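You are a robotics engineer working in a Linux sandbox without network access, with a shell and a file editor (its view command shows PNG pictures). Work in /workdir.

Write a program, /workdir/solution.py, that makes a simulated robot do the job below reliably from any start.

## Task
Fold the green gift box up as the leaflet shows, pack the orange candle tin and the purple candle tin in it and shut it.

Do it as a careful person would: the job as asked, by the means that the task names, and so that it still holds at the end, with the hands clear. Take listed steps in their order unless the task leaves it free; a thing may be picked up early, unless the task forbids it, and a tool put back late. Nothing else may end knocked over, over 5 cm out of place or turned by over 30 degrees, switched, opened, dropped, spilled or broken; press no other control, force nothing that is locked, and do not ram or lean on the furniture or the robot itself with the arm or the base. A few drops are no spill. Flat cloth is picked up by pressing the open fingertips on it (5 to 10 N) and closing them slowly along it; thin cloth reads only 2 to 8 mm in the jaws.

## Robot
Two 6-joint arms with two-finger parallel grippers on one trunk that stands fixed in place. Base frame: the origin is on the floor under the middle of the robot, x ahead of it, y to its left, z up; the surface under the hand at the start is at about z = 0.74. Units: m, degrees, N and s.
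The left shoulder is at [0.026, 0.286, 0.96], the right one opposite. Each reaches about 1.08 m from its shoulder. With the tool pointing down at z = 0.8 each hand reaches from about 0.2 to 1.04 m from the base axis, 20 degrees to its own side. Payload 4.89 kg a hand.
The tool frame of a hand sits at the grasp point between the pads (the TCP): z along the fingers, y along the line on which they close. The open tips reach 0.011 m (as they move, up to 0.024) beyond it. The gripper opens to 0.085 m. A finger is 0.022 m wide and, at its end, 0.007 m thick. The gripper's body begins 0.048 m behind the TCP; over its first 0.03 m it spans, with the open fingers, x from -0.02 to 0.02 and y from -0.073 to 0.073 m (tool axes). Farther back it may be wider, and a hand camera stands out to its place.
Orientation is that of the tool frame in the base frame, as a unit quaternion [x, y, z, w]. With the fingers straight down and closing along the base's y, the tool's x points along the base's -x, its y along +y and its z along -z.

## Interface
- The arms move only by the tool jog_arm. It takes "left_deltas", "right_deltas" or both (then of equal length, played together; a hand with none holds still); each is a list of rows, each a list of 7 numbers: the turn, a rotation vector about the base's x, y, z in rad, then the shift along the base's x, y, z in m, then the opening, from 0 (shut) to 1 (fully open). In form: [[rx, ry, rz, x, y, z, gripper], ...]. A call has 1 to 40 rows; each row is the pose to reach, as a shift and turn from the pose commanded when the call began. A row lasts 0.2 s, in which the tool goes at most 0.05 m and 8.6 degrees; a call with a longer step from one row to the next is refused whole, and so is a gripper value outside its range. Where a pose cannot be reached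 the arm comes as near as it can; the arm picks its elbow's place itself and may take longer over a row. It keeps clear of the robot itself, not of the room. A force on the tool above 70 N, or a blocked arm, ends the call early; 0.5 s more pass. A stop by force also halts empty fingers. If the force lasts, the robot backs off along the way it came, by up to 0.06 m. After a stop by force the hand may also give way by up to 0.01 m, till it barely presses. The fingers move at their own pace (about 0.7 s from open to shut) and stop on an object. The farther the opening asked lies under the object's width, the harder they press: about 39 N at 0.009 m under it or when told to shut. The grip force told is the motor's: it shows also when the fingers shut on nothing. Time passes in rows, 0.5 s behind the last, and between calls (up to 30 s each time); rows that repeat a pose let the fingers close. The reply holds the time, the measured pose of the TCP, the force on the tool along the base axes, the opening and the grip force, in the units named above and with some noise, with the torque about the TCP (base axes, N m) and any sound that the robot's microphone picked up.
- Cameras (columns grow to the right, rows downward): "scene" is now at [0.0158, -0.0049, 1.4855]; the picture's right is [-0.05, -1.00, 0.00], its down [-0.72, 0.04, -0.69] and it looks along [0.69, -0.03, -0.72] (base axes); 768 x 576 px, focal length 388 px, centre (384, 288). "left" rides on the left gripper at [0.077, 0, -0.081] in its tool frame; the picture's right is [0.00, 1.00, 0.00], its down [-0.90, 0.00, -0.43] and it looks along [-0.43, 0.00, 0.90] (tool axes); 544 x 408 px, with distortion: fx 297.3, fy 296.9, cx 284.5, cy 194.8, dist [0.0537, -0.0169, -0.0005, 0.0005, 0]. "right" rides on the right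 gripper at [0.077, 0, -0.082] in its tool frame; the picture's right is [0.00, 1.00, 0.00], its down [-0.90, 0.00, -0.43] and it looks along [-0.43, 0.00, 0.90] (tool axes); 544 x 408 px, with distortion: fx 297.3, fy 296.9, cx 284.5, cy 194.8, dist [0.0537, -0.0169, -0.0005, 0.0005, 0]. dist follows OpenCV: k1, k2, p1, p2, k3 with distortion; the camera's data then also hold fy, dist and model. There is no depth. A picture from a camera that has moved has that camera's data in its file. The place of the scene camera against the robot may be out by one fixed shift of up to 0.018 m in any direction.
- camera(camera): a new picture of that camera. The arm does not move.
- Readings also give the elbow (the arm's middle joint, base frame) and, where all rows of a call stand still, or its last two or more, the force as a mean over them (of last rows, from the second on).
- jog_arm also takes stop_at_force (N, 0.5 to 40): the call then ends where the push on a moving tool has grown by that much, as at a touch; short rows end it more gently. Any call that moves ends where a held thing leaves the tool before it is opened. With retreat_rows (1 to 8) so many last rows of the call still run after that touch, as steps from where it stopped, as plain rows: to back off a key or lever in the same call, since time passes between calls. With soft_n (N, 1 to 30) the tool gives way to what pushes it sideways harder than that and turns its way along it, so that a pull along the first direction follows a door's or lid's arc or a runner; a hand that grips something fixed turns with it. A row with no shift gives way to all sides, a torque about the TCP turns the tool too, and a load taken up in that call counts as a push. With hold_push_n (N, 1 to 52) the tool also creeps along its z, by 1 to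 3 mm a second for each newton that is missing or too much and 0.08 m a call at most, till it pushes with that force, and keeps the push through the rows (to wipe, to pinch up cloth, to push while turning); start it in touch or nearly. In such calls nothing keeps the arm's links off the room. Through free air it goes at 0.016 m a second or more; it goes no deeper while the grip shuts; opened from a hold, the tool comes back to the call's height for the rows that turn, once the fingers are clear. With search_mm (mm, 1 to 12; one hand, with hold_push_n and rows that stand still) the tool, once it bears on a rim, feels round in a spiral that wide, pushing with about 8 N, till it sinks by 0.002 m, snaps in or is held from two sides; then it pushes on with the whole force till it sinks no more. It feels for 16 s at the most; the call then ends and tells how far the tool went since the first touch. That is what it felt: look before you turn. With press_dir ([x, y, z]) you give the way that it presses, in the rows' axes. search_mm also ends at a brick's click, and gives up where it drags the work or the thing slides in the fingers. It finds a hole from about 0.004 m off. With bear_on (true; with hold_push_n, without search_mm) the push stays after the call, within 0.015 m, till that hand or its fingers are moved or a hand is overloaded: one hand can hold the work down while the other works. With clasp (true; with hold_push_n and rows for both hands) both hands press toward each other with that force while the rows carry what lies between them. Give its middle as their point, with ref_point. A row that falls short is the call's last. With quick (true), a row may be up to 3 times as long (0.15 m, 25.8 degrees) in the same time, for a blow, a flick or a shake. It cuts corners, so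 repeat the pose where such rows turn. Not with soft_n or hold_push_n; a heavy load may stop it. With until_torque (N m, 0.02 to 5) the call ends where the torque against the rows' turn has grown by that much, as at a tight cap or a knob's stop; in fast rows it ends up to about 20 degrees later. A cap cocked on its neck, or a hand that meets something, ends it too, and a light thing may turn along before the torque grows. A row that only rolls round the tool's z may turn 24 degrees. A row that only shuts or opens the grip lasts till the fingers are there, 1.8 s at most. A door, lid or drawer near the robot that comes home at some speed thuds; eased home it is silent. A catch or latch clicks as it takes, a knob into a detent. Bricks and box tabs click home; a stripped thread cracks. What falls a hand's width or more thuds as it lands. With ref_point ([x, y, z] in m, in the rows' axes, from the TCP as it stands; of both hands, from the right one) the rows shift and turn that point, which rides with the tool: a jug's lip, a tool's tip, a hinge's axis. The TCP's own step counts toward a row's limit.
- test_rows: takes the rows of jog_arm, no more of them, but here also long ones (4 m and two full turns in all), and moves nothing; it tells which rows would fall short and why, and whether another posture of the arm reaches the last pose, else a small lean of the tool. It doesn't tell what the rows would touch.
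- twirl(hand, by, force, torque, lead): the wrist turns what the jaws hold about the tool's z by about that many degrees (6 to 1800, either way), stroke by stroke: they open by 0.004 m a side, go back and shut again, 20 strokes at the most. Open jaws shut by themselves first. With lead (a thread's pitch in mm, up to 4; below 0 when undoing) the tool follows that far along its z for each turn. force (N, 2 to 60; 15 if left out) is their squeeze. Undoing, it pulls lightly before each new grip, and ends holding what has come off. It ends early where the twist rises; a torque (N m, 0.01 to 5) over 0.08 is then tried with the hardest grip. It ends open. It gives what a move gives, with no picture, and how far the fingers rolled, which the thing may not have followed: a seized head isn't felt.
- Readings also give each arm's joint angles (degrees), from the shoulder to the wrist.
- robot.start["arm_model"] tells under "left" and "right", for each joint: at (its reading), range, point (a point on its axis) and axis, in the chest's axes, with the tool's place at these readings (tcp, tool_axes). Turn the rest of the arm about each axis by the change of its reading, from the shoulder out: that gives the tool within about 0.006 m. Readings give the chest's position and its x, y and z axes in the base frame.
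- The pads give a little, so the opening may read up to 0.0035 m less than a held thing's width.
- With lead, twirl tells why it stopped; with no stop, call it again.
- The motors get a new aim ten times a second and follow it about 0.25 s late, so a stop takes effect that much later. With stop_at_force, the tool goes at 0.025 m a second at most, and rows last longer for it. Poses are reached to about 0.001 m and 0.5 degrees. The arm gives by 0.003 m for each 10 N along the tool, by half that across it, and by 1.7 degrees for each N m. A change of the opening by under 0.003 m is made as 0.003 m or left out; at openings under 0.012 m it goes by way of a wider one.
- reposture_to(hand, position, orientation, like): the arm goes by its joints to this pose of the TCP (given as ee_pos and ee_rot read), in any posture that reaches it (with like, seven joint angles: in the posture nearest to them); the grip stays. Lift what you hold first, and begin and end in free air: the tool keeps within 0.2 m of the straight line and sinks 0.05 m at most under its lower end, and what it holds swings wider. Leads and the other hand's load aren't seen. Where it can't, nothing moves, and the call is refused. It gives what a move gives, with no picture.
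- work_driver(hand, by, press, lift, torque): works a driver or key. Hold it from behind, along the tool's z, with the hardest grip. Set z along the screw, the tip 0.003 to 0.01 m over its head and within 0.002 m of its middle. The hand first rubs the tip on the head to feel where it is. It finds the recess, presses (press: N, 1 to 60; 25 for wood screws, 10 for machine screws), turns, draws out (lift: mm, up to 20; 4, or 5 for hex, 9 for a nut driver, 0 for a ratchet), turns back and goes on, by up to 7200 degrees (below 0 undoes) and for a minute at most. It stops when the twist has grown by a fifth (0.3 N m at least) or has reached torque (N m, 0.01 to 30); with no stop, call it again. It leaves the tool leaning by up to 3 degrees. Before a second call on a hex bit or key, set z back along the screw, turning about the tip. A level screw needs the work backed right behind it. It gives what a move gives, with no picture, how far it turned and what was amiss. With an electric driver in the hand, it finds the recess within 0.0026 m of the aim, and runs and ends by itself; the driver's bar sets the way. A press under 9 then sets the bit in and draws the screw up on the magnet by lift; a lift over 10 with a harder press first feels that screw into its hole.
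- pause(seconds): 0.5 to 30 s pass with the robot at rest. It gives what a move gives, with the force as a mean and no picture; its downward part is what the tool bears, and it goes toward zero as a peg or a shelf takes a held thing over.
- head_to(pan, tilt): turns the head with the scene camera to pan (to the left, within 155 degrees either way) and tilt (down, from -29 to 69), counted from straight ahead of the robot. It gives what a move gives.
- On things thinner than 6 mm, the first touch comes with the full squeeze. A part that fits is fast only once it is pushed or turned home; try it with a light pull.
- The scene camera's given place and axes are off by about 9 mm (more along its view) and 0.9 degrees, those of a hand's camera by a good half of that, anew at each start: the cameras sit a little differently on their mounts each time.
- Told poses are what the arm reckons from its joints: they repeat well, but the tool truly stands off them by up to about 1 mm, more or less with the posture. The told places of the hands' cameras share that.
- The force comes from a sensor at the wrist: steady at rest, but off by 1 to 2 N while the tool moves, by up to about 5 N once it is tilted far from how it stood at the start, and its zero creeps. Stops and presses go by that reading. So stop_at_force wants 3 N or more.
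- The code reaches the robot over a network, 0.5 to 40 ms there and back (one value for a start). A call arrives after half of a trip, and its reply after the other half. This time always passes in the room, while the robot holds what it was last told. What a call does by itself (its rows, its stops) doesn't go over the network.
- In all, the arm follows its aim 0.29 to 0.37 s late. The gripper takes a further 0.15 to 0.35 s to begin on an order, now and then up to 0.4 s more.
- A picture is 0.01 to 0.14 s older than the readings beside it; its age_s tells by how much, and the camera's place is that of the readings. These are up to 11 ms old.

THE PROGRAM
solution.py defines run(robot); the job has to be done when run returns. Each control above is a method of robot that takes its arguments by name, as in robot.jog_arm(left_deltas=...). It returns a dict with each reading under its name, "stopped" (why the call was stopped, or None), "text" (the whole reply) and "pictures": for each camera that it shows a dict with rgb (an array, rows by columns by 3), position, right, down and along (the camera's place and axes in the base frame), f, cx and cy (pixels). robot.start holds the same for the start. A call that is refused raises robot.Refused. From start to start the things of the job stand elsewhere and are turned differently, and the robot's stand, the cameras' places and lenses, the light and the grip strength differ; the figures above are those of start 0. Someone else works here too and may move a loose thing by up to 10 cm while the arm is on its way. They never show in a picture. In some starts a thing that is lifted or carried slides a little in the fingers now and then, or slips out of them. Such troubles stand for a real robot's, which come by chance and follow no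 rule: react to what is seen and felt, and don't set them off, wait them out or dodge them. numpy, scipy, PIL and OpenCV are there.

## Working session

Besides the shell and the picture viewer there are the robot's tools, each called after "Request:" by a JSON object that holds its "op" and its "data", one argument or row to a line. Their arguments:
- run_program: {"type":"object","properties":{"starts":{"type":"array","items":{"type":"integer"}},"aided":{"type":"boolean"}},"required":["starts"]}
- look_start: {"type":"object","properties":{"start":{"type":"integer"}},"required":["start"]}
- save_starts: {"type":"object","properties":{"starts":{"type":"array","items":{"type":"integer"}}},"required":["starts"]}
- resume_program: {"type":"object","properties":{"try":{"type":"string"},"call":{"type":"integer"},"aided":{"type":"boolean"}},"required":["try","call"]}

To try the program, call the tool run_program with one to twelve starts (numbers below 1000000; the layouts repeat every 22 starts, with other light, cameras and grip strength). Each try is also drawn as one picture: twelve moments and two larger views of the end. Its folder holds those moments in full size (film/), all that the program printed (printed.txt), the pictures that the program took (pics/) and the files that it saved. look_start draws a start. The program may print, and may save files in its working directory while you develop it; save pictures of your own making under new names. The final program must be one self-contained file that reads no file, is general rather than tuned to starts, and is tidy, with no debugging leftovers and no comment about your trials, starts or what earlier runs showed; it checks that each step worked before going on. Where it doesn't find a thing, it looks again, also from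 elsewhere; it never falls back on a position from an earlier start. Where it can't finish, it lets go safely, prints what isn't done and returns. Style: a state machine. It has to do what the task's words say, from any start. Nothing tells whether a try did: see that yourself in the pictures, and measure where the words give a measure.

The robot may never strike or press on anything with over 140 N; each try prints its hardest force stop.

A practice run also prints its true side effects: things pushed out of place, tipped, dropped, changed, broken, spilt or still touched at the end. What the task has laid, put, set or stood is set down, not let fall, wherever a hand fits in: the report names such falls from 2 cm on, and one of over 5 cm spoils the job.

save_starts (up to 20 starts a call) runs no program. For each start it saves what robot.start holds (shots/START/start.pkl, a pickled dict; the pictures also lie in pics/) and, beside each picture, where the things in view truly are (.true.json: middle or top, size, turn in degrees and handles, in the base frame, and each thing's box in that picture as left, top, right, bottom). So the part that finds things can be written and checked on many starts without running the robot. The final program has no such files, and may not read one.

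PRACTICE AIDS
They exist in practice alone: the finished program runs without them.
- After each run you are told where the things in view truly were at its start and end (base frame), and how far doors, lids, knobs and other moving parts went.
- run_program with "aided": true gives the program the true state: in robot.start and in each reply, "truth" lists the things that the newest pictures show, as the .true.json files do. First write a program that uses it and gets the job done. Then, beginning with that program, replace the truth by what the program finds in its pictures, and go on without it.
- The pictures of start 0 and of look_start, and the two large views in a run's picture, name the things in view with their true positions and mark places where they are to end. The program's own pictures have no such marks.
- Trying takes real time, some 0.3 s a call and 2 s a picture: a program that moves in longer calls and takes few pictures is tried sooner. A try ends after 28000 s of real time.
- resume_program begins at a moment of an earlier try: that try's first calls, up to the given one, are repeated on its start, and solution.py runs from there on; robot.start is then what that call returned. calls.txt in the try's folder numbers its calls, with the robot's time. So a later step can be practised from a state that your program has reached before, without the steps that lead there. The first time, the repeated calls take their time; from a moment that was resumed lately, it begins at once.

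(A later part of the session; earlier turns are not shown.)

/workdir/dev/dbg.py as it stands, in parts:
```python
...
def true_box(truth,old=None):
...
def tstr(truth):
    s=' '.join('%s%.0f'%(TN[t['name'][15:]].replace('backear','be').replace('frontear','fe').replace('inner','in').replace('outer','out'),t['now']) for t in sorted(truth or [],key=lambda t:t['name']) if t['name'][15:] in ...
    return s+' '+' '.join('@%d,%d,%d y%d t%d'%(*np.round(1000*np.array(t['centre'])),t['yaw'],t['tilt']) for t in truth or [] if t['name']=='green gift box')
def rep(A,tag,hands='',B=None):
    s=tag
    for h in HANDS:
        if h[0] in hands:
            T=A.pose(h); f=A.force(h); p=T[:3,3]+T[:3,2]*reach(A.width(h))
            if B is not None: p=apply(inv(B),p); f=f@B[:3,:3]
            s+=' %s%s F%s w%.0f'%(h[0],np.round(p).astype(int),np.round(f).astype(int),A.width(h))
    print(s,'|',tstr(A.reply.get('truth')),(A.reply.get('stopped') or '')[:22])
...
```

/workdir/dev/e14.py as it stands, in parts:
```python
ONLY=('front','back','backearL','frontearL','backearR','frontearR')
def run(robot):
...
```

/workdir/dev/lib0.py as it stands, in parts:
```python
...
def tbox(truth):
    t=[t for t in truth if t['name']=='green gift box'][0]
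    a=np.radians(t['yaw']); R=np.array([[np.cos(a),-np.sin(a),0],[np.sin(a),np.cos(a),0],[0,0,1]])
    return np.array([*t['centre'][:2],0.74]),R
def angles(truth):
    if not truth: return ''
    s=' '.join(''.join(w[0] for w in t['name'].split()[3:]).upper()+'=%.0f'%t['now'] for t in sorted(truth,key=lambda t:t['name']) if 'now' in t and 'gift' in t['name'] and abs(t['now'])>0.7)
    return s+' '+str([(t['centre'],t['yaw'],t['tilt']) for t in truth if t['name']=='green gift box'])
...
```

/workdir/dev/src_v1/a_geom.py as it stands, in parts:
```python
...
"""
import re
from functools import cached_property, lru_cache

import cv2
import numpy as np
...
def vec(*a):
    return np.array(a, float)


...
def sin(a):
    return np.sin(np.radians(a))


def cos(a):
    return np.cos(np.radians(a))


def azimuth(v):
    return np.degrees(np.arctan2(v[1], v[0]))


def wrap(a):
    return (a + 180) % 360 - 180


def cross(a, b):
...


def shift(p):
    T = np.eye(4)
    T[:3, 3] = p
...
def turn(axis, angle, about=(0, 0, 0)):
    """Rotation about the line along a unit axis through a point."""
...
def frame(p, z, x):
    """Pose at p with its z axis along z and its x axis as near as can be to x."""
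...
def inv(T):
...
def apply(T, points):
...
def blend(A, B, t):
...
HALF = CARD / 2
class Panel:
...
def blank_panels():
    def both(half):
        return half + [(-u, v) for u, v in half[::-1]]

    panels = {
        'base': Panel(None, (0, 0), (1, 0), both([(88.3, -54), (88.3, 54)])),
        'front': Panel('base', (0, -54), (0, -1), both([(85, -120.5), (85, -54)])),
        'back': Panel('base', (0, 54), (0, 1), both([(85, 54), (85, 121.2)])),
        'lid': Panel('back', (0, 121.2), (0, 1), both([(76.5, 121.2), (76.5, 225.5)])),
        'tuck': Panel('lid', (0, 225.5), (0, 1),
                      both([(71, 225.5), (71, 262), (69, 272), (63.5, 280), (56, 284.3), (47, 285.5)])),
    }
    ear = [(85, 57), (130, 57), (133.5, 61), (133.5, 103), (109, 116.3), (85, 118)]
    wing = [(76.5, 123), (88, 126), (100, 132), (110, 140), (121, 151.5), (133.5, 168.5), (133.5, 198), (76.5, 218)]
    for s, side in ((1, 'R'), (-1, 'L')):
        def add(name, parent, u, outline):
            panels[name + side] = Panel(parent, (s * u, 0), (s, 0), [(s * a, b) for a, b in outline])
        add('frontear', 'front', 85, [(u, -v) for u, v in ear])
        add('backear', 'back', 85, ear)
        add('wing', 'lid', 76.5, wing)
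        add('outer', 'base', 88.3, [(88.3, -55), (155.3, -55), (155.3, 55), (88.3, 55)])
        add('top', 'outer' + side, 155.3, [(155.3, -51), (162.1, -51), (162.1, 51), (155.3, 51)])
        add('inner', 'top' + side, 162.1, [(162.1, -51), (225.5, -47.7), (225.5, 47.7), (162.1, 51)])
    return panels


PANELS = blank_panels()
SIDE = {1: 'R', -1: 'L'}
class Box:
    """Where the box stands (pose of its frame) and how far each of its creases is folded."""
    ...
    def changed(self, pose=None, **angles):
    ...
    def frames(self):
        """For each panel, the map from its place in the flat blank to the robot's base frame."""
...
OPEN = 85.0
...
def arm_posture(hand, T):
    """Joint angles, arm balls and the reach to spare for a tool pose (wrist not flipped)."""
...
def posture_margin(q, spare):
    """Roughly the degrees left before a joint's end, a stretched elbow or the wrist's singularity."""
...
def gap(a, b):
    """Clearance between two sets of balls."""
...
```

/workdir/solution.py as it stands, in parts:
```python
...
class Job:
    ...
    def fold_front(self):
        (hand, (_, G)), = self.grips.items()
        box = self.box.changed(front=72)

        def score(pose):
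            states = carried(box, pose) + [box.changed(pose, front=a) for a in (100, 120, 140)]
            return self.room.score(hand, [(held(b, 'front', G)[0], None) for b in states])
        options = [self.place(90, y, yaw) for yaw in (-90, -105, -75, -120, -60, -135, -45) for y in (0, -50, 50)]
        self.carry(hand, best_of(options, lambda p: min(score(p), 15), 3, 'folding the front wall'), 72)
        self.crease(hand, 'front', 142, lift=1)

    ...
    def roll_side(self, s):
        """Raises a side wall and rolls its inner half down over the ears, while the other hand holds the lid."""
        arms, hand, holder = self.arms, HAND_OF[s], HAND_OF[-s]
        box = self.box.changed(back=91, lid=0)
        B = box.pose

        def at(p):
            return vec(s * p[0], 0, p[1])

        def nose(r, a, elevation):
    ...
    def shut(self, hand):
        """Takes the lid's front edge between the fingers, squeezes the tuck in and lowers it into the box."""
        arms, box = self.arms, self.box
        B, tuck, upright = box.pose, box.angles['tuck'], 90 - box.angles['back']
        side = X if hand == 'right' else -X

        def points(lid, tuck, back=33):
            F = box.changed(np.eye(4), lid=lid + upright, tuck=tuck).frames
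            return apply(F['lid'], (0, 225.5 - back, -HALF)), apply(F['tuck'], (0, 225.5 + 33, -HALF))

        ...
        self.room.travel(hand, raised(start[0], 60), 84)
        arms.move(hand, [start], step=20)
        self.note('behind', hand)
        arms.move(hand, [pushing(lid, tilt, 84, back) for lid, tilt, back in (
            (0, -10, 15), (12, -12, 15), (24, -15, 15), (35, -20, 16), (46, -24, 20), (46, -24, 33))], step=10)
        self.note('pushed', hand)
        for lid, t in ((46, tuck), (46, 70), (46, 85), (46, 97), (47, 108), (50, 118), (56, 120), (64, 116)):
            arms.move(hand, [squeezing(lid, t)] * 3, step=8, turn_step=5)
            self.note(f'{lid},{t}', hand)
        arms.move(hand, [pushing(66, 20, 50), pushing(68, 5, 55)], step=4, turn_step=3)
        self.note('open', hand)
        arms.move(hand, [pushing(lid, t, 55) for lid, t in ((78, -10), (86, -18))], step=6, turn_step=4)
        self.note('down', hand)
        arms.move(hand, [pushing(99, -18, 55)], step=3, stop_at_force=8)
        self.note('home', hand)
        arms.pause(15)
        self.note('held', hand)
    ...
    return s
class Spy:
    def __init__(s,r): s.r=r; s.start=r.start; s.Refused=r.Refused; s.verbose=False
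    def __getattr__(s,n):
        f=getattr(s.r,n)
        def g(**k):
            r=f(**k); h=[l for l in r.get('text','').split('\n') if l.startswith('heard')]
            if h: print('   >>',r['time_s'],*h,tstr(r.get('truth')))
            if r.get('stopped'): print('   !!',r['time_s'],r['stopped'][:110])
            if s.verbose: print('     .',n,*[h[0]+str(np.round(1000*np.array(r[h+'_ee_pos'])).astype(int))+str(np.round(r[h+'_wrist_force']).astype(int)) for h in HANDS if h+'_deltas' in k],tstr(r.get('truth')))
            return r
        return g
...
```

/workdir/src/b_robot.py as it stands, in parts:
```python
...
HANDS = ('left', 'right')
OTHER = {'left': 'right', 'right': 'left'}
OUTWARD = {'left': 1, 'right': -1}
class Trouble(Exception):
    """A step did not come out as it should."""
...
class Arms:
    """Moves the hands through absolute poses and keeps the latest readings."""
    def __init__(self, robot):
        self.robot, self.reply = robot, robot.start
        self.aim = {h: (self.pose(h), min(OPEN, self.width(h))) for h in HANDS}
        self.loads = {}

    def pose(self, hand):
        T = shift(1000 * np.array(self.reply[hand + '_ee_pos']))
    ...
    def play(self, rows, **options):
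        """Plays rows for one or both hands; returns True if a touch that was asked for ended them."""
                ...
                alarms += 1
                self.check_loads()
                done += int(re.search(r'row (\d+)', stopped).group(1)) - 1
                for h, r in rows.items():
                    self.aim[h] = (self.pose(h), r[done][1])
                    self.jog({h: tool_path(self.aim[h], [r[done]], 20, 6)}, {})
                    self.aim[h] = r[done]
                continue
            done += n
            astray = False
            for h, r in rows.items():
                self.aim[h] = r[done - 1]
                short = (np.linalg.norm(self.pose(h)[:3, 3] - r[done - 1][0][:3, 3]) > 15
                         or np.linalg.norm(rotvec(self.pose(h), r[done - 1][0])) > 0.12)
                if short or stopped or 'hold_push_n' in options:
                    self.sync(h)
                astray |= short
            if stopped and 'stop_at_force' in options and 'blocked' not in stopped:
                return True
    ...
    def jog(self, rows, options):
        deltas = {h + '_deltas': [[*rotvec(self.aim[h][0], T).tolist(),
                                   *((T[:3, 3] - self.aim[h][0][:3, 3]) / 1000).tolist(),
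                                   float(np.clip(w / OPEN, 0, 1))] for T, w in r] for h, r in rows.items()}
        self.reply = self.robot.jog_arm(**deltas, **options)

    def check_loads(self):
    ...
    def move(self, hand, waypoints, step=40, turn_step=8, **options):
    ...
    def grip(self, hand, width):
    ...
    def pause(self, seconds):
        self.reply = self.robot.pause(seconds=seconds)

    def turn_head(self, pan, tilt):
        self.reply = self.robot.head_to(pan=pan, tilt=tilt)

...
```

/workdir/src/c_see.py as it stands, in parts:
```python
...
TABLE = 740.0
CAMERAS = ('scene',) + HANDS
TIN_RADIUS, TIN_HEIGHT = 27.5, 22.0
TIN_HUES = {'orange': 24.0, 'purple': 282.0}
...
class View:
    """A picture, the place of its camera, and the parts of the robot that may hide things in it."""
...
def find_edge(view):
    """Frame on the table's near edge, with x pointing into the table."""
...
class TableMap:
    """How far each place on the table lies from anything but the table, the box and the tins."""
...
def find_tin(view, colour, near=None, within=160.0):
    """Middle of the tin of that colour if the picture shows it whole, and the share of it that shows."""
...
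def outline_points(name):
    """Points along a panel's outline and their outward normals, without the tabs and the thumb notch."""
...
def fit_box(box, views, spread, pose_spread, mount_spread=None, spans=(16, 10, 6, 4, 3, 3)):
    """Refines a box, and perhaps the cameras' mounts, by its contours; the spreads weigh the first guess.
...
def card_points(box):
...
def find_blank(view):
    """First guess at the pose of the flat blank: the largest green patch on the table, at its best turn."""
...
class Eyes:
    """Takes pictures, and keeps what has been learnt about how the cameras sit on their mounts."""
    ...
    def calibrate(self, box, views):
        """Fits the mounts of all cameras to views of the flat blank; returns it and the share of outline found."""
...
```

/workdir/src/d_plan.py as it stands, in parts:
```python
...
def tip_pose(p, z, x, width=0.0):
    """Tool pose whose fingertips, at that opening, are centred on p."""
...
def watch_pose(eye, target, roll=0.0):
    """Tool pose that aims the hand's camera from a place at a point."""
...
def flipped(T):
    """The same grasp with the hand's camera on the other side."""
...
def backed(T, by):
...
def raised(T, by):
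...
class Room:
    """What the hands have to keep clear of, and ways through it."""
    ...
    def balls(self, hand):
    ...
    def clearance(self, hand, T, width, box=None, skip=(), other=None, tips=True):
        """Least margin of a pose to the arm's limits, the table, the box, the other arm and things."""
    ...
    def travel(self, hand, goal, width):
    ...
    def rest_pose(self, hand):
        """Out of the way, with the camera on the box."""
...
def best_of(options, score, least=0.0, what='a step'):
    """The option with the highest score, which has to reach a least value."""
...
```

```bash
cd /workdir; python3 - <<'E'
s=open('src/b_robot.py').read()
s=s.replace("        self.loads = {}\n","        self.loads = {}\n        self.clicks = 0\n")
s=s.replace("""        self.reply = self.robot.jog_arm(**deltas, **options)
""","""        self.take(self.robot.jog_arm(**deltas, **options))

    def take(self, reply):
        self.reply = reply
        self.clicks += sum(line.count('click') for line in reply['text'].splitlines() if line.startswith('heard'))
""")
s=s.replace("self.reply = self.robot.pause(seconds=seconds)","self.take(self.robot.pause(seconds=seconds))")
s=s.replace("self.reply = self.robot.head_to(pan=pan, tilt=tilt)","self.take(self.robot.head_to(pan=pan, tilt=tilt))")
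s=s.replace("""            done += n
            astray = False""","""            done += n
            self.check_loads()
            astray = False""")
open('src/b_robot.py','w').write(s)
s=open('src/a_geom.py').read()
s=s.replace("import re\nfrom functools","import re\nfrom collections import Counter\nfrom enum import Enum\nfrom functools")
open('src/a_geom.py','w').write(s)
E
cat > src/e_job.py <<'E'


# ------------------------------------------------------------------ handling card and tins

HAND_OF = {1: 'right', -1: 'left'}
TIN_WIDTH = 2 * TIN_RADIUS


def wall_grip(u, lean=0.0, depth=40.0):
    """Pinch on the front wall at u, with the hand leaning toward +u by `lean`."""
    return tip_pose((u, -54 - depth, 0), -vec(sin(lean), -cos(lean), 0), X)


def back_grip(s, u, v, lean):
    """Pinch from the lid's end of the blank, with the hand leaning toward side s."""
    return tip_pose((s * u, v, 0), -vec(s * sin(lean), cos(lean), 0), X)


def ear_grip(wall, s, lean, along=27.0, up=32.0):
    return back_grip(s, 85 + along, 54 + up, lean) if wall == 'back' else wall_grip(s * (85 + along), s * lean, up)


def tin_grip(lean, yaw):
    """Grip on a tin that stands at the origin; at yaw 0 the hand leans toward -y, with its camera that way."""
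    tilt = turn(Z, yaw) @ turn(X, lean)
    return tip_pose((0, 0, 10), -tilt[:3, 2], -tilt[:3, 1], TIN_WIDTH)


def tin_balls(tins, lift=0.0):
    return np.array([(x + 17 * cos(a), y + 17 * sin(a), TABLE + lift + 11, 12)
                     for x, y in tins for a in range(0, 360, 45)]).reshape(-1, 4)


def jaws(a, b, side):
    """(pose, opening) that puts the ends of the two pads at a and b; the camera is toward `side`."""
    width = np.linalg.norm(a - b)
    z = cross(side, a - b)
    return tip_pose((a + b) / 2, z * -np.sign(z[2]), side, width), width


def both_ways(G):
    return [G, flipped(G)]


def rest_angle(folded):
    """Where a crease that was held for a while springs back to."""
    return 0.64 * folded - 5


def steps(a, b, by=7.0):
    return np.linspace(a, b, int(np.ceil(abs(b - a) / by)) + 1)[1:]


def held(box, name, G):
    """(tool pose, box) with the grip G on a panel."""
    return box.frames[name] @ G, box


def carried(box, pose, n=6):
    return [box.changed(blend(box.pose, pose, k / n)) for k in range(n + 1)]


def yaw_of(pose):
    return azimuth(pose[:3, 0])


class Bench:
    """The two hands at the table: looking, and the ways of holding the card and the tins."""

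    def __init__(self, robot):
        self.arms = Arms(robot)
        self.room = Room(self.arms)
        self.eyes = Eyes(self.arms)
        self.table = None
        self.grips = {}
        self.tins = {}

    @property
    def box(self):
        return self.room.box

    def angle(self, hinge):
        return self.box.angles[hinge]

    def place(self, inside, y, yaw):
        """Pose of the box with its middle so far inside the table's edge."""
        edge = self.room.edge
        return shift((*apply(edge, (inside, y, 0))[:2], TABLE + HALF)) @ turn(Z, yaw_of(edge) + yaw)

    def stands_at(self, pose):
        """Whether the box is near enough to a pose; the way across the table's edge matters most."""
        off = (self.box.pose[:3, 3] - pose[:3, 3]) @ self.room.edge[:3, :3]
        return abs(off[0]) < 10 and abs(off[1]) < 30 and abs(wrap(yaw_of(self.box.pose) - yaw_of(pose))) < 7

    def look(self, *doubts):
        """Finds the box and the loose tins anew; `doubts` are creases that may lie far from where they should."""
        views = [self.eyes.view(camera) for camera in CAMERAS]
        self.room.box = locate(self.box, views, doubts)
        for colour in self.tins:
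            self.spot_tin(colour, views)
        return views

    def spot_tin(self, colour, views):
        place, share = max((find_tin(view, colour) for view in views), key=lambda seen: seen[1])
        if share > 0.7:
            self.set_tin(colour, place)
        return share > 0.7

    def set_tin(self, colour, place):
        self.tins[colour] = place
        self.avoid_tins()

    def avoid_tins(self, but=None):
        self.room.things = tin_balls([place for colour, place in self.tins.items() if colour != but])

    def retire(self, hand):
        if hand in self.grips:
            self.unpinch(hand)
        self.room.travel(hand, self.room.rest_pose(hand), OPEN)

    def stand_back(self, *doubts):
        for hand in sorted(HANDS, key=lambda h: h in self.grips):
            self.retire(hand)
        return self.look(*doubts)

    def approach(self, hand, aim, width):
        """Takes a hand to the pose aim(box), and follows the box if it has been moved meanwhile."""
        for _ in range(3):
            T = aim(self.box)
            self.room.travel(hand, T, width)
            if not self.grips:
                self.look()
            if np.linalg.norm(aim(self.box)[:3, 3] - T[:3, 3]) < 8:
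                return
        raise Trouble('the box does not stay where it is')

    def pinch(self, hand, name, G, opening=45, back=55, **ahead):
        """Pinches a panel; `ahead` gives creases as the closing fingers are to lift them."""
        def target(box):
            return box.changed(**ahead).frames[name] @ G
        self.approach(hand, lambda box: backed(target(box), back), opening)
        T = target(self.box)
        self.arms.move(hand, [(backed(T, back), opening), (T, opening)], step=15)
        self.grips[hand] = (name, G)
        self.arms.grip(hand, 0)
        self.note('pinch', hand)
        if not 1.2 < self.arms.width(hand) < 6:
            raise Trouble(f'the {hand} hand missed the card')
        self.arms.loads[hand] = 1.0
        self.room.box = self.box.changed(**ahead)

    def unpinch(self, hand, opening=38, back=58):
        self.arms.loads.pop(hand, None)
        del self.grips[hand]
        self.arms.grip(hand, opening)
        self.arms.move(hand, [(backed(self.arms.aim[hand][0], back), opening)], step=20)

    def guide(self, hand, boxes, lift=0.0, **pace):
        """Takes a pinched panel through its places in a run of box states."""
        name, G = self.grips[hand]
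        self.arms.move(hand, [(raised(b.frames[name] @ G, lift), 0) for b in boxes], **pace)
        self.room.box = boxes[-1]

    def carry(self, hand, pose, front):
        box = self.box.changed(front=front)
        self.guide(hand, [self.box, box, box.changed(pose)], lift=1, step=18, turn_step=6)
        self.note('carried', hand)

    def crease(self, hand, hinge, most, lift=0.0):
        """Bends a crease past its place, lets the card set, and eases it back to just above its rest."""
        box = self.box
        self.guide(hand, [box.changed(**{hinge: a}) for a in steps(box.angles[hinge], most)], lift)
        self.arms.pause(12)
        self.note('crease', hand)
        self.guide(hand, [box.changed(**{hinge: a}) for a in steps(most, rest_angle(most) + 4)], lift)

    def hold_front(self, s, pose):
        """The hand of side s takes the front wall, and brings the box to a pose."""
        hand = HAND_OF[s]
        if hand not in self.grips:
            way = carried(self.box, pose)
            G = best_of([G for lean in (30, 15) for G in both_ways(wall_grip(s * 40, s * lean, 36))], lambda G: s * G[0, 0] * 5 + min(
                5, self.room.score(hand, [held(b, 'front', G) for b in way], skip=('front',))), -10, 'holding the front wall')
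            self.pinch(hand, 'front', G)
        if not self.stands_at(pose):
            self.carry(hand, pose, 86)
        self.guide(hand, [self.box], lift=-1)

    def hold_lid(self, s):
        """The hand of side s takes the lid by its corner."""
        hand, box = HAND_OF[s], self.box
        G = best_of(both_ways(back_grip(s, 52, 192, 45)), lambda G: s * G[0, 0] + self.room.score(
            hand, [held(box.changed(back=a), 'lid', G) for a in (box.angles['back'], 92)],
            skip=('lid', 'tuck', 'wing' + SIDE[s])), what='holding the lid')
        self.pinch(hand, 'lid', G, 60, 70)

    def hold_tuck(self, s):
        hand = HAND_OF[s]
        G = best_of(both_ways(back_grip(s, 42, 256, 40)), lambda G: s * G[0, 0] + self.room.score(
            hand, [held(self.box, 'tuck', G)], skip=('tuck',)), what='holding the tuck')
        self.pinch(hand, 'tuck', G, 60, 60)

    def fold_flap(self, hand, name, grips, most):
        """Creases an ear, a wing or the tuck as far as there is room for."""
        box, other = self.box, self.room.balls(OTHER[hand])

        def score(option):
            G, far = option
            way = [held(box.changed(**{name: a}), name, G) for a in (*np.linspace(box.angles[name], far - 12, 4), far)]
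            return min(self.room.score(hand, way, skip=(name,), other=other), 3) + (far - most) / 5
        G, far = best_of([(G, most - less) for grip in grips for G in both_ways(grip) for less in range(0, 25, 6)],
                         score, -5, 'folding the ' + name)
        self.pinch(hand, name, G)
        self.crease(hand, name, far)
        self.unpinch(hand)

    def steady(self, s):
        """The hand of side s bears down on the outer edge of its side wall."""
        hand = HAND_OF[s]
        G = tip_pose((s * 94, -20, 66.5), -vec(s * sin(20), 0, cos(20)), s * X, 40)
        self.approach(hand, lambda box: raised(box.pose @ G, 25), 40)
        self.arms.move(hand, [(raised(self.box.pose @ G, up), 40) for up in (20, 2)], step=10)
        self.arms.play({hand: [self.arms.aim[hand]] * 6}, hold_push_n=20, bear_on=True, press_dir=[0, 0, -1])
        self.note('steady', hand)

    def lift_off(self, hand, by=30):
        T, width = self.arms.aim[hand]
        self.arms.move(hand, [(raised(T, by), width)], step=15)

    def grip_margin(self, hand, colour, place, G):
        """Room for a hand that comes down on a tin at a place."""
        self.avoid_tins(but=colour)
        T = shift((*place, TABLE)) @ G
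        tips = apply(T, [(0, -50, 10), (0, 50, 10)])
        margin = min(self.room.score(hand, [(raised(T, up), self.box) for up in (0, 60)], OPEN), self.table.room(tips).min() + 3)
        self.avoid_tins()
        return margin

    def take_tin(self, hand, colour, G):
        """Comes over a tin, finds it with the hand's camera, and grips it."""
        arms = self.arms
        for _ in range(3):
            expected = self.tins[colour]
            self.room.travel(hand, shift((*expected, TABLE + 60)) @ G, OPEN)
            if not (self.spot_tin(colour, [self.eyes.view(hand)]) or self.spot_tin(colour, [self.eyes.view(c) for c in CAMERAS])):
                raise Trouble(f'the {colour} tin is not where it was')
            if np.linalg.norm(self.tins[colour] - expected) < 8:
                break
        T = shift((*self.tins[colour], TABLE)) @ G
        self.avoid_tins(but=colour)
        arms.move(hand, [(raised(T, 50), OPEN), (raised(T, 15), OPEN)], step=20)
        if arms.move(hand, [(T, OPEN)], step=5, stop_at_force=12):
            raise Trouble(f'the {hand} hand met something by the {colour} tin')
        arms.grip(hand, TIN_WIDTH - 6)
        self.note('tin', hand)
        if abs(arms.width(hand) - TIN_WIDTH) > 3.5:
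            raise Trouble(f'the {hand} hand missed the {colour} tin')
        arms.loads[hand] = TIN_WIDTH - 4.5

    def set_down(self, hand, T, opening):
        """Lowers the held tin till it stands, and opens the hand."""
        arms, width = self.arms, self.arms.aim[hand][1]
        arms.move(hand, [(raised(T, 12), width)], step=20)
        arms.move(hand, [(raised(T, -3), width)], step=3, stop_at_force=4)
        self.note('set', hand)
        del arms.loads[hand]
        arms.grip(hand, opening)
E
cat > src/f_main.py <<'E'


# ------------------------------------------------------------------ the job

class State(Enum):
    SURVEY = 'finding the blank and the tins'
    PLACE = "sliding the blank to the table's edge"
    FRONT = 'folding the front wall'
    BACK = 'folding the back wall'
    EARS = 'folding the ears in'
    SIDES = 'rolling the side walls over the ears'
    PACK = 'packing the tins'
    WINGS = "folding the lid's wings"
    TUCK = 'folding the tuck flap'
    SHUT = 'shutting the lid'
    DONE = 'nothing'


UPRIGHT = 74.0
PRESS_SPOTS = (((0, 0), X, 103), ((0, 0), Y, 103), ((122, 4), X, 64), ((-122, 4), X, 64))


def side_wall(s):
    return [name + SIDE[s] for name in ('outer', 'top', 'inner')]


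class Job(Bench):
    """The state machine. Each state does what is left of its step, checks it, and names the next state."""

    def __init__(self, robot):
        super().__init__(robot)
        self.refused = robot.Refused
        self.locked = set()
        self.packed = []

    def run(self, state=State.SURVEY):
        handlers = {State.SURVEY: self.survey, State.PLACE: self.place_blank, State.FRONT: self.fold_front,
                    State.BACK: self.fold_back, State.EARS: self.fold_ears, State.SIDES: self.fold_sides,
                    State.PACK: self.pack, State.WINGS: self.fold_wings, State.TUCK: self.fold_tuck,
                    State.SHUT: self.shut}
        tries = Counter()
        while state is not State.DONE:
            tries[state] += 1
            self.note(state.name)
            state = handlers[state]()

    # Where the box stands for the front wall, for the back wall, and for all that follows.

    @property
    def front_pose(self):
        return self.place(62, 0, -90)

    @property
    def back_pose(self):
        return self.place(50, -70, 0)

    @property
    def work_pose(self):
        return self.place(np.clip(665 - self.room.edge[0, 3], 75, 120), 0, -90)

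    def survey(self):
        arms, eyes, room = self.arms, self.eyes, self.room
        arms.turn_head(0, 46)
        for hand in HANDS:
            room.travel(hand, frame((430, 480 * OUTWARD[hand], TABLE + 320), -Z, -X), OPEN)
        scene = eyes.view('scene')
        room.box = find_blank(scene)
        if room.box is None:
            raise Trouble('the blank is not in view')
        middle, views = card_points(room.box).mean(0), []
        for hand in HANDS:
            eye = vec(min(middle[0] - 60, 680), middle[1] + 60 * OUTWARD[hand], TABLE + 400)
            for roll in (-135, -45, 45, 120):
                room.travel(hand, watch_pose(eye, middle, roll * OUTWARD[hand]), OPEN)
                views.append(eyes.view(hand))
            self.retire(hand)
            views.append(eyes.view(hand))
        room.box, found = eyes.calibrate(find_blank(views[0]) or room.box, views + [scene])
        self.note_survey(views + [scene], found)
        if found < 0.8:
            raise Trouble('the pictures of the blank do not agree')
        room.edge = find_edge(scene)
        if room.edge is None:
            raise Trouble("the table's edge is not in view")
        for colour in TIN_HUES:
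            if not self.spot_tin(colour, [scene]):
                raise Trouble(f'the {colour} tin is not in view')
        self.table = TableMap(scene, room.edge, room.box, self.tins.values())
        return State.PLACE

    def place_blank(self):
        """Clears the tins out of the blank's way and slides it till its front wall overhangs the table."""
        for _ in range(6):
            stroke = None if self.stands_at(self.front_pose) else self.plan_stroke(self.front_pose)
            self.clear_tins(stroke[2] if stroke else [])
            if stroke is None:
                return State.FRONT
            self.slide(*stroke)
        raise Trouble('the blank does not follow the hand')

    def plan_stroke(self, goal):
        """A hand, its place on the blank and the blank's way. The pressed panel only turns along on a wide arc."""
        start, edge = self.box.pose, self.room.edge
        turning = wrap(yaw_of(goal) - yaw_of(start))
        outline = np.vstack([outline_points(name)[0][::3] for name in PANELS])
        options = []
        for part, bulge in [(1, b) for b in (0, -40, 40, 80)] + [(p, b) for p in (0.6, 0.3) for b in (0, -80, 80, 160)]:
            way = [shift(start[:3, 3] + t * (goal[:3, 3] - start[:3, 3]) + 4 * t * (1 - t) * bulge * edge[:3, 0])
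                   @ turn(Z, yaw_of(start) + t * turning) for t in np.linspace(0, part, 9)]
            free = [self.table.room(apply(B, outline)).min() for B in way]
            for spot, side, size in PRESS_SPOTS:
                path = np.array([apply(B, (*spot, 0)) for B in way])
                radius = np.linalg.norm(np.diff(path, axis=0), axis=1).min() / (np.radians(abs(turning)) * part / 8 + 1e-6)
                margin = min(10, min(free) - min(25, free[0]) + 10, apply(inv(edge), path)[:, 0].min() - 50, radius - 1.2 * size)
                for G in both_ways(tip_pose((*spot, HALF), -Z, side, 80)) if margin > -30 else ():
                    for hand in HANDS:
                        score = min(margin, self.room.score(hand, [(raised(B @ G, 20), None) for B in way[::2]], 80) - 5)
                        options.append((2 * score + 25 * part - abs(bulge) / 40, hand, G, way))
            if options and max(o[0] for o in options) > 35:
                break
        return best_of(options, lambda o: o[0], -10, 'sliding the blank')[1:]

    def slide(self, hand, G, way):
        arms = self.arms
        self.approach(hand, lambda box: raised(box.pose @ G, 60), 80)
        if np.linalg.norm(self.box.pose[:3, 3] - way[0][:3, 3]) < 12:
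            T = self.box.pose @ G
            arms.move(hand, [(raised(T, 10), 80)], step=25)
            arms.move(hand, [(raised(T, -5), 80)], step=3, stop_at_force=5)
            arms.play({hand: [arms.aim[hand]] * 4}, hold_push_n=22, bear_on=True)
            sunk = arms.aim[hand][0][2, 3] - T[2, 3]
            arms.move(hand, [(raised(B @ G, sunk), 80) for B in way[1:] + way[-1:]], step=10, turn_step=4, hold_push_n=22)
            self.room.box = self.box.changed(arms.pose(hand) @ inv(raised(G, arms.pose(hand)[2, 3] - T[2, 3])))
            self.note('slid', hand)
            self.lift_off(hand, 40)
        self.stand_back()

    def clear_tins(self, way):
        """Parks each tin that stands where the blank or a hand will pass, or too far off to be packed."""
        flat = Box(self.front_pose)
        boxes = [flat.changed(B) for B in way] + carried(flat, self.back_pose) + carried(flat.changed(self.place(80, -70, 0)), self.work_pose)
        swept = np.vstack([card_points(b)[::2] for b in boxes] + [apply(self.work_pose, [(u, 0, 0) for u in range(-320, 321, 20)])])
        for colour in sorted(self.tins, key=lambda c: abs(self.tins[c][1])):
            place = self.tins[colour]
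            if cdist([place], swept[:, :2]).min() < TIN_RADIUS + 25 or self.packing_grip(colour, place, 4)[0] < 5:
                self.park(colour, swept)

    def packing_grip(self, colour, place, lean):
        """Margin, hand and grip for taking a tin with the lean that it is packed with."""
        hand = 'left' if place[1] > 0 else 'right'
        options = [(min(self.grip_margin(hand, colour, place, tin_grip(lean, yaw_of(self.work_pose) + more)), 12) - abs(more) / 30, more)
                   for more in (0, -30, 30, -60, 60)]
        margin, more = max(options)
        return margin, hand, tin_grip(lean, yaw_of(self.work_pose) + more)

    def park(self, colour, swept):
        """Moves a tin to the nearest free place from which it can be packed."""
        arms, start = self.arms, self.tins[colour]
        others = [place for c, place in self.tins.items() if c != colour]
        spots = np.array([apply(self.room.edge, (x, y, 0))[:2] for x in range(70, 340, 15) for y in range(-480, 481, 15)])
        free = np.minimum(self.table.room(spots) - 60, cdist(spots, swept[:, :2]).min(1) - TIN_RADIUS - 40)
        if others:
            free = np.minimum(free, cdist(spots, others).min(1) - 120)
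        cost = np.linalg.norm(spots - start, axis=1) - 30 * np.minimum(free, 0)
        goal = next((p for p in spots[np.argsort(cost)[:120]] if self.packing_grip(colour, p, 4)[0] > 8), None)
        if goal is None:
            raise Trouble(f'no free place for the {colour} tin')
        options = [(hand, G, lean) for hand in HANDS for lean in (10, 25, 40) for yaw in range(-150, -29, 30)
                   for G in both_ways(tin_grip(lean, yaw))]
        hand, G, _ = best_of(options, lambda o: min(12, *(self.grip_margin(o[0], colour, p, o[1]) for p in (start, goal))) - o[2] / 15,
                             -3, f'moving the {colour} tin')
        self.take_tin(hand, colour, G)
        on_way = tin_balls(np.linspace(self.tins[colour], goal, 12), 15)
        lift = 15 if self.box.clearance(on_way) > 6 and (not others or gap(on_way, tin_balls(others)) > 25) else 100
        T, width = arms.aim[hand]
        down = shift((*goal, TABLE)) @ G
        arms.move(hand, [(raised(T, lift), width), (raised(down, lift), width)], step=20)
        self.set_down(hand, down, OPEN)
        self.lift_off(hand, 60)
        self.set_tin(colour, goal)
        self.retire(hand)

    def fold_front(self):
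        """The right hand takes the overhanging front wall and creases it against the table."""
        if self.angle('front') < 35 and not self.stands_at(self.front_pose):
            return State.PLACE
        hand, begin = 'right', max(25, self.angle('front'))
        way = carried(self.box.changed(front=begin), self.front_pose, 2)
        way += [way[-1].changed(front=a) for a in (100, 120, 142)] + carried(way[-1].changed(front=86), self.back_pose, 3)
        G = best_of([G for lean in (15, 25) for G in both_ways(wall_grip(30, lean, 42))],
                    lambda G: self.room.score(hand, [(held(b, 'front', G)[0], None) for b in way]), what='folding the front wall')
        self.pinch(hand, 'front', G, 70, 70, front=begin)
        if not self.stands_at(self.front_pose):
            self.carry(hand, self.front_pose, 72)
        self.crease(hand, 'front', 142, lift=1)
        return State.BACK

    def fold_back(self):
        """With the box turned so that its left back ear overhangs, the left hand creases the back wall by that ear."""
        hand, name = 'left', 'backearL'
        if not self.stands_at(self.back_pose):
            self.hold_front(1, self.back_pose)
            self.stand_back('front')
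        if self.angle('front') < UPRIGHT:
            return State.FRONT
        box, begin = self.box, max(25, self.angle('back'))
        G = best_of(both_ways(ear_grip('back', -1, 45, 21, 30)), lambda G: min(
            posture_margin(*arm_posture(hand, held(box.changed(back=a), name, G)[0])[::2]) for a in (25, 60, 100, 140)),
            what='folding the back wall')
        self.pinch(hand, name, G, 70, 70, back=begin)
        box = self.box.changed(back=max(45, begin))
        self.guide(hand, [box, box.changed(shift(30 * self.room.edge[:3, 0]) @ box.pose)], lift=1, step=8)
        self.crease(hand, 'back', 142, lift=1)
        self.stand_back('back')
        return State.EARS if self.angle('back') > UPRIGHT else State.BACK

    def fold_ears(self):
        """On each side in turn one hand creases the ears, while the other holds the front wall."""
        for s in (-1, 1):
            ears = {wall: wall + 'ear' + SIDE[s] for wall in ('back', 'front')}
            todo = [wall for wall, name in ears.items() if self.angle(name) < UPRIGHT - 8]
            if todo:
                self.hold_front(-s, self.work_pose)
                for wall in todo:
                    self.look()
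                    leans = (30, 35, 42) if wall == 'back' else (15, 25)
                    self.fold_flap(HAND_OF[s], ears[wall], [ear_grip(wall, s, lean) for lean in leans], 142)
                self.stand_back(*ears.values())
                if min(self.angle(name) for name in ears.values()) < UPRIGHT - 8:
                    return State.EARS
        return State.SIDES

    def fold_sides(self):
        for s in (1, -1):
            if s not in self.locked:
                self.hold_lid(-s)
                self.roll_side(s)
                self.stand_back(*side_wall(s))
                if s not in self.locked:
                    return State.SIDES
        return State.PACK

    def roll_side(self, s):
        """Raises a side wall and rolls its inner half down over the ears, while the other hand holds the lid."""
        arms, hand, holder = self.arms, HAND_OF[s], HAND_OF[-s]
        box = self.box.changed(back=91, lid=0)
        B = box.pose

        def at(p):
            return vec(s * p[0], 0, p[1])

        def nose(r, a, elevation):
            p = vec(88.3, 0) + r * vec(cos(a), sin(a)) + HALF * vec(sin(a), -cos(a)) + 7 * vec(sin(elevation), -cos(elevation))
            return B @ tip_pose(at(p), -at((cos(elevation), sin(elevation))), -Y), 0

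        def astride(outer, inner):
            T, width = jaws(at(outer), at(inner), -Y)
            return B @ T, width

        def on_inner(fold, d):
            top = min(90, 0.72 * fold)
            return (vec(88.3, 67) + 6.8 * vec(-sin(top), cos(top)) + d * vec(-sin(fold), cos(fold))
                    + HALF * vec(cos(fold), sin(fold)))

        self.guide(holder, [box, box.changed(B @ turn(Y, -s * 10, (-s * 88.3, 0, 0)))], step=10, turn_step=4)
        under = nose(118, 8, 40)
        self.room.travel(hand, shift(45 * s * B[:3, 0]) @ under[0], 0)
        arms.move(hand, [under, nose(118, 17, 40)], step=12)
        self.guide(holder, [box], lift=-1.5, step=10, turn_step=4)
        arms.move(hand, [nose(*p) for p in ((115, 30, 36), (105, 50, 30), (80, 70, 30), (60, 85, 30), (50, 90, 30))], step=10)
        outer = vec(90, 45)
        way = [astride(outer, outer + w * vec(-sin(30), cos(30))) for w in (20, 45, 71)]
        way += [astride((90, z), on_inner(fold, 45)) for fold, z in ((67, 45), (90, 45), (112, 42))]
        way += [astride((90, on_inner(fold, 43)[1]), on_inner(fold, 43)) for fold in (135, 150)]
        arms.move(hand, [row for row in way for _ in range(3)], step=8, turn_step=6)
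        del arms.loads[holder]
        arms.grip(holder, 35)
        clicks = arms.clicks
        arms.move(hand, [astride((90, 27), (90 - w, 27)) for w in (25, 20, 16, 12, 9) for _ in range(4)])
        arms.grip(hand, 3)
        self.note('rolled', hand)
        self.room.box = box.changed(**dict.fromkeys(side_wall(s) + ['frontear' + SIDE[s], 'backear' + SIDE[s]], 90))
        arms.grip(hand, 24)
        over = B @ tip_pose(at((84.5, 80)), -Z, -Y)
        arms.move(hand, [(raised(over, 8), 24)], step=20)
        arms.grip(hand, 0)
        arms.move(hand, [(raised(over, -26), 0)], step=3, stop_at_force=22)
        self.note('pressed', hand)
        arms.move(hand, [(raised(over, 20), 0)])
        if arms.clicks > clicks:
            self.locked.add(s)

    def pack(self):
        """The first tin is set down in the middle and pushed aside, which leaves room for the second."""
        for colour in sorted(self.tins, key=lambda c: -self.tins[c][1]):
            first = not self.packed
            margin, hand, G = self.packing_grip(colour, self.tins[colour], 15 if first else 4)
            if margin < 0:
                self.park(colour, card_points(self.box))
                return State.PACK
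            s = -OUTWARD[hand] if first else -self.packed[0]
            inside = shift((s * 13, 9, HALF)) @ tin_grip(15, 0) if first else shift((s * 16, -8, HALF)) @ tin_grip(4, 27 * s)
            self.take_tin(hand, colour, G)
            self.lift_off(hand, 110)
            self.approach(hand, lambda box: raised(box.pose @ inside, 110), self.arms.aim[hand][1])
            self.set_down(hand, self.box.pose @ inside, 60)
            self.lift_off(hand, 85)
            del self.tins[colour]
            self.packed.append(s)
            if first:
                self.push_aside(hand, s)
            self.stand_back()
        return State.WINGS

    def push_aside(self, hand, s):
        arms, tilt = self.arms, tin_grip(15, 0)
        self.retire(hand)
        self.steady(-s)
        push = [self.box.pose @ tip_pose((s * u, 9, z), tilt[:3, 2], tilt[:3, 0])
                for u, z in ((-28, 90), (-28, 9), (6, 9), (-3, 12), (-3, 90))]
        self.room.travel(hand, push[0], 0)
        arms.move(hand, [(T, 0) for T in push[1:]], step=10)
        self.lift_off(OTHER[hand])

    def fold_wings(self):
        for s in (-1, 1):
            name = 'wing' + SIDE[s]
            if self.angle(name) < UPRIGHT:
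                self.hold_tuck(-s)
                self.fold_flap(HAND_OF[s], name, [back_grip(s, 113, 182, lean) for lean in (50, 55)], 142)
                self.stand_back(name)
                if self.angle(name) < UPRIGHT:
                    return State.WINGS
        return State.TUCK

    def fold_tuck(self):
        if self.angle('tuck') < 40:
            self.steady(-1)
            self.fold_flap('right', 'tuck', [back_grip(1, 15, 252, lean) for lean in (0, 15)], 110)
            self.lift_off('left')
            self.stand_back('tuck')
        return State.SHUT if self.angle('tuck') > 40 else State.TUCK

    def shut(self):
        """Takes the lid's front edge between the fingers, squeezes the tuck in and lowers it into the box."""
        arms, hand = self.arms, 'right'
        self.steady(-1)
        box = self.box
        B, tuck, upright = box.pose, box.angles['tuck'], 90 - box.angles['back']

        def points(lid, tuck, back=33):
            F = box.changed(np.eye(4), lid=lid + upright, tuck=tuck).frames
            return apply(F['lid'], (0, 225.5 - back, -HALF)), apply(F['tuck'], (0, 225.5 + 33, -HALF))

        def pushing(lid, tilt, width=84, back=33):
            a = points(lid, tuck, back)[0]
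            return B @ jaws(a, a - width * vec(0, cos(tilt), sin(tilt)), X)[0], width

        def squeezing(lid, tuck):
            T, width = jaws(*points(lid, tuck), X)
            return B @ T, width
        start = pushing(box.angles['lid'] - upright - 8, -10, 84, 15)
        self.room.travel(hand, raised(start[0], 60), 84)
        arms.move(hand, [start], step=20)
        self.note('behind', hand)
        arms.move(hand, [pushing(lid, tilt, 84, back) for lid, tilt, back in (
            (0, -10, 15), (12, -12, 15), (24, -15, 15), (35, -20, 16), (46, -24, 20), (46, -24, 33))], step=10)
        self.note('pushed', hand)
        for lid, t in ((46, tuck), (46, 70), (46, 85), (46, 97), (47, 108), (50, 118), (56, 120), (64, 116)):
            arms.move(hand, [squeezing(lid, t)] * 3, step=8, turn_step=5)
            self.note(f'{lid},{t}', hand)
        arms.move(hand, [pushing(66, 20, 50), pushing(68, 5, 55)], step=4, turn_step=3)
        self.note('open', hand)
        arms.move(hand, [pushing(lid, t, 55) for lid, t in ((78, -10), (86, -18))], step=6, turn_step=4)
        self.note('down', hand)
        arms.move(hand, [pushing(99, -18, 55)], step=3, stop_at_force=8)
        self.note('home', hand)
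        arms.pause(15)
        self.note('held', hand)
        self.room.box = box.changed(lid=90 + upright, tuck=90, wingL=90, wingR=90)
        arms.move(hand, [(raised(arms.aim[hand][0], 30), 55)], step=3)
        self.lift_off('left')
        self.stand_back('lid')
        return State.DONE
E
cat > mk.sh <<'E'
#!/bin/sh
cd /workdir; cat src/a_geom.py src/b_robot.py src/c_see.py src/d_plan.py src/e_job.py src/f_main.py dev/dbg.py dev/truthjob.py "$@" > solution.py; python3 -c "import ast;ast.parse(open('/workdir/solution.py').read())"
E
cat > dev/truthjob.py <<'E'
class Spy:
    def __init__(s,r): s.r=r; s.start=r.start; s.Refused=r.Refused; s.verbose=False; s.n=0
    def __getattr__(s,n):
        f=getattr(s.r,n)
        def g(**k):
            s.n+=1; r=f(**k); h=[l for l in r.get('text','').split('\n') if l.startswith('heard')]
            if h: print('   >>',s.n,r['time_s'],*h,tstr(r.get('truth')))
            if r.get('stopped') and 'as much as was asked' not in r['stopped']: print('   !!',s.n,r['time_s'],r['stopped'][:110])
            if s.verbose: print('     .',s.n,n,*[h[0]+str(np.round(1000*np.array(r[h+'_ee_pos'])).astype(int))+str(np.round(r[h+'_wrist_force']).astype(int)) for h in HANDS if h+'_deltas' in k],tstr(r.get('truth')))
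            return r
        return g
class DEyes(Eyes):
    truth=[]
    def view(s,camera):
        v=super().view(camera); v.call=s.arms.robot.n; v.truth=s.arms.reply.get('truth') or []; return v
def pack_views(views): return [(v.camera,v.call,v.blockers.astype(np.float32)) for v in views]
def merged(views):
    out={}
    for v in views:
        for t in v.truth: out[(t['name'],str(np.round(t['centre'],2)) if t['name']=='candle tin' else 0)]=t
    return list(out.values())
class TJob(Job):
    drive=True
    def __init__(s,robot):
        super().__init__(Spy(robot)); s.eyes=DEyes(s.arms); s.log=[]; s.tbox=None
        if robot.start.get('truth'): s.tbox=true_box(robot.start['truth'])
    def save(s,*rec):
        s.log.append(rec); pickle.dump(s.log,open('log.pkl','wb'))
    def note_survey(s,views,found):
        e=''
        if s.tbox: s.tbox=true_box(merged(views),s.tbox); e=(s.box.pose[:2,3]-s.tbox.pose[:2,3],'%.1f'%wrap(yaw_of(s.box.pose)-yaw_of(s.tbox.pose)))
        print('survey found %.2f'%found,e,s.eyes.mounts); s.save('survey',pack_views(views),s.box.pose,dict(s.eyes.mounts),merged(views))
    def look(s,*doubts):
        views=[s.eyes.view(c) for c in CAMERAS]; tr=merged(views); guess=s.box
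        if tr: s.tbox=true_box(tr,guess)
        s.save('look',pack_views(views),(guess.pose,guess.angles),doubts,tr,list(s.grips))
        if s.drive: s.room.box=s.tbox; print(s.arms.robot.n,'look |',tstr(tr))
        else:
            s.room.box=b=locate(guess,views,doubts)
            if tr: print(s.arms.robot.n,'look err',b.pose[:2,3]-s.tbox.pose[:2,3],'%.1f'%wrap(yaw_of(b.pose)-yaw_of(s.tbox.pose)),*['%s%+.0f'%(h,b.angles[h]-s.tbox.angles[h]) for h in s.tbox.seen if abs(b.angles[h]-s.tbox.angles[h])>2.5],'|',tstr(tr))
            else: print(s.arms.robot.n,'look',b.pose[:2,3],'%.1f'%yaw_of(b.pose),*['%s%.0f'%(h,a) for h,a in b.angles.items() if abs(a)>2.5])
        for c in s.tins: s.spot_tin(c,views)
        return views
    def spot_tin(s,c,views):
        r=super().spot_tin(c,views); tt=[1000*np.array(t['centre'][:2]) for t in merged(views) if t['name']=='candle tin']
        if len(views)==1: print('   tin',c,views[0].camera,r,s.tins.get(c),min((s.tins[c]-t for t in tt),key=np.linalg.norm) if r and tt else '')
        return r
    def note(s,tag,*hands):
        if tag.isupper(): print('==',tag,'after call',s.arms.robot.n,'t',s.arms.reply['time_s']); s.save('state',tag,s.arms.robot.n,{k:v for k,v in s.__dict__.items() if k in('tins','locked','packed','grips')} and pickle.dumps((s.tins,s.locked,s.packed,s.grips,s.box and (s.box.pose,s.box.angles),s.room.edge,s.eyes.mounts,s.table and s.table.distances,s.arms.aim,s.arms.loads)))
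        else: rep(s.arms,'%d %s'%(s.arms.robot.n,tag),''.join(h[0] for h in hands),s.box.pose)
    def restore(s,blob):
        s.tins,s.locked,s.packed,s.grips,b,s.room.edge,m,d,s.arms.aim,s.arms.loads=pickle.loads(blob); s.room.box=Box(*b); s.eyes.mounts.update(m)
        s.table=TableMap.__new__(TableMap); s.table.distances=d; s.avoid_tins()
E
python3 - <<'E'
s=open('/workdir/dev/dbg.py').read()
s=s[:s.index('class Spy:')] if 'class Spy:' in s else s
open('/workdir/dev/dbg.py','w').write(s)
E
cat > dev/fake.py <<'E'
"""kinematic stand-in for the robot: catches coding and planning errors offline"""
import sys,pickle,json,time,numpy as np,importlib.util,io,contextlib
from scipy.spatial.transform import Rotation
spec=importlib.util.spec_from_file_location('sol','/workdir/solution.py'); S=importlib.util.module_from_spec(spec); spec.loader.exec_module(S)
class Fake:
    Refused=KeyError
    def __init__(s,i):
        s.start=pickle.load(open(f'/workdir/shots/{i}/start.pkl','rb')); s.start['truth']=json.load(open(f'/workdir/shots/{i}/pics/000_scene.true.json'))['things']; s.r=dict(s.start); s.r['truth']=[]; s.r['text']='heard: click'; s.n=0; s.rows=0; s.worst=(99,0)
    def jog_arm(s,**k):
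        s.n+=1; s.r=dict(s.r)
        for h in('left','right'):
            if h+'_deltas' in k:
                D=np.array(k[h+'_deltas']); s.rows+=len(D); D0=np.vstack([np.zeros(7),D])
                assert len(D)<=40 and np.linalg.norm(np.diff(D0[:,3:6],axis=0),axis=1).max()<=0.05,'step'
                Q=Rotation.from_rotvec(D0[:,:3]); assert np.degrees((Q[1:]*Q[:-1].inv()).magnitude()).max()<=8.6,'turn'
                p0,R0=np.array(s.r[h+'_ee_pos']),Rotation.from_quat(s.r[h+'_ee_rot'])
                for d in D[::-3]:
                    T=S.shift(1000*(p0+d[3:6])); T[:3,:3]=(Rotation.from_rotvec(d[:3])*R0).as_matrix(); m=S.posture_margin(*S.arm_posture(h,T)[::2])
                    if m<s.worst[0]: s.worst=(round(m),h,s.tag)
                d=D[-1]; s.r[h+'_ee_pos']=list(p0+d[3:6]); s.r[h+'_ee_rot']=list((Rotation.from_rotvec(d[:3])*R0).as_quat()); w=d[6]*0.085; s.r[h+'_grip_width']=0.054 if abs(w-0.049)<1e-5 else max(0.003,w)
        return s.r
    def pause(s,seconds): return s.r
    def head_to(s,**k): return s.r
class FJob(S.Job):
    looks=0
    def note(s,tag,*h):
        s.arms.robot.tag=tag
        if tag in('tin','slid'): s.events.append(tag+h[0][0])
    def look(s,*d): s.looks+=1
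    def spot_tin(s,c,v): return True
    def survey(s):
        S.Eyes.view=lambda *a:None; s.events=[]
        tr=s.arms.robot.start['truth']; s.room.box=S.true_box(tr)
        v=S.View('scene',s.arms.robot.start['pictures']['scene'],np.zeros((0,4)),s.eyes.mounts)
        S.fit_box(S.Box(s.box.pose),[v],dict.fromkeys(S.HINGES,.1),S.vec(.1,.1,.1,.05,.05,.3),{'scene':S.vec(15,15,15,1,1,1)},(24,16,10,6,4,3))
        s.room.edge=S.find_edge(v); s.events.append('edge %.0f %.1f'%(s.room.edge[0,3],S.yaw_of(s.room.edge)))
        tins=sorted([1000*np.array(t['centre'][:2]) for t in tr if t['name']=='candle tin'],key=lambda p:-p[1])
        for c,p in zip(S.TIN_HUES,tins): s.set_tin(c,p)
        s.table=S.TableMap(v,s.room.edge,s.box,tins)
        if CLEAN:
            free=np.ones_like(s.table.distances,np.uint8); free[s.table.XS>s.room.edge[0,3]+460]=0; free[:,(s.table.YS<-470)|(s.table.YS>max(400,tins[0][1]+60))]=0
            s.table.distances=5*S.cv2.distanceTransform(free,S.cv2.DIST_L2,5)
        for h in S.HANDS: s.retire(h)
        return S.State.PLACE
    def set_tin(s,c,p):
        if c in s.tins: s.events.append('%s->%s'%(s.tins[c].astype(int),p.astype(int)))
        super().set_tin(c,p)
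CLEAN=True
if __name__=='__main__':
    for i in sys.argv[1:]:
        t=time.time(); f=Fake(int(i)); J=FJob(f)
        try: J.run(); print(i,'ok',f.n,f.rows,J.looks,round(time.time()-t,1),f.worst,*J.events)
        except S.Trouble as e:
            import traceback; print(i,'TROUBLE',e,[x.name for x in traceback.extract_tb(e.__traceback__)][2:],*J.events)
E
./mk.sh; python3 dev/fake.py 10 2 11
```

```text
Traceback (most recent call last):
  File "/workdir/dev/fake.py", line 52, in <module>
    try: J.run(); print(i,'ok',f.n,f.rows,J.looks,round(time.time()-t,1),f.worst,*J.events)
         ~~~~~^^
  File "/workdir/solution.py", line 1153, in run
    state = handlers[state]()
  File "/workdir/solution.py", line 1318, in fold_back
    self.pinch(hand, name, G, 70, 70, back=begin)
    ~~~~~~~~~~^^^^^^^^^^^^^^^^^^^^^^^^^^^^^^^^^^^
TypeError: Bench.pinch() got multiple values for argument 'back'
```

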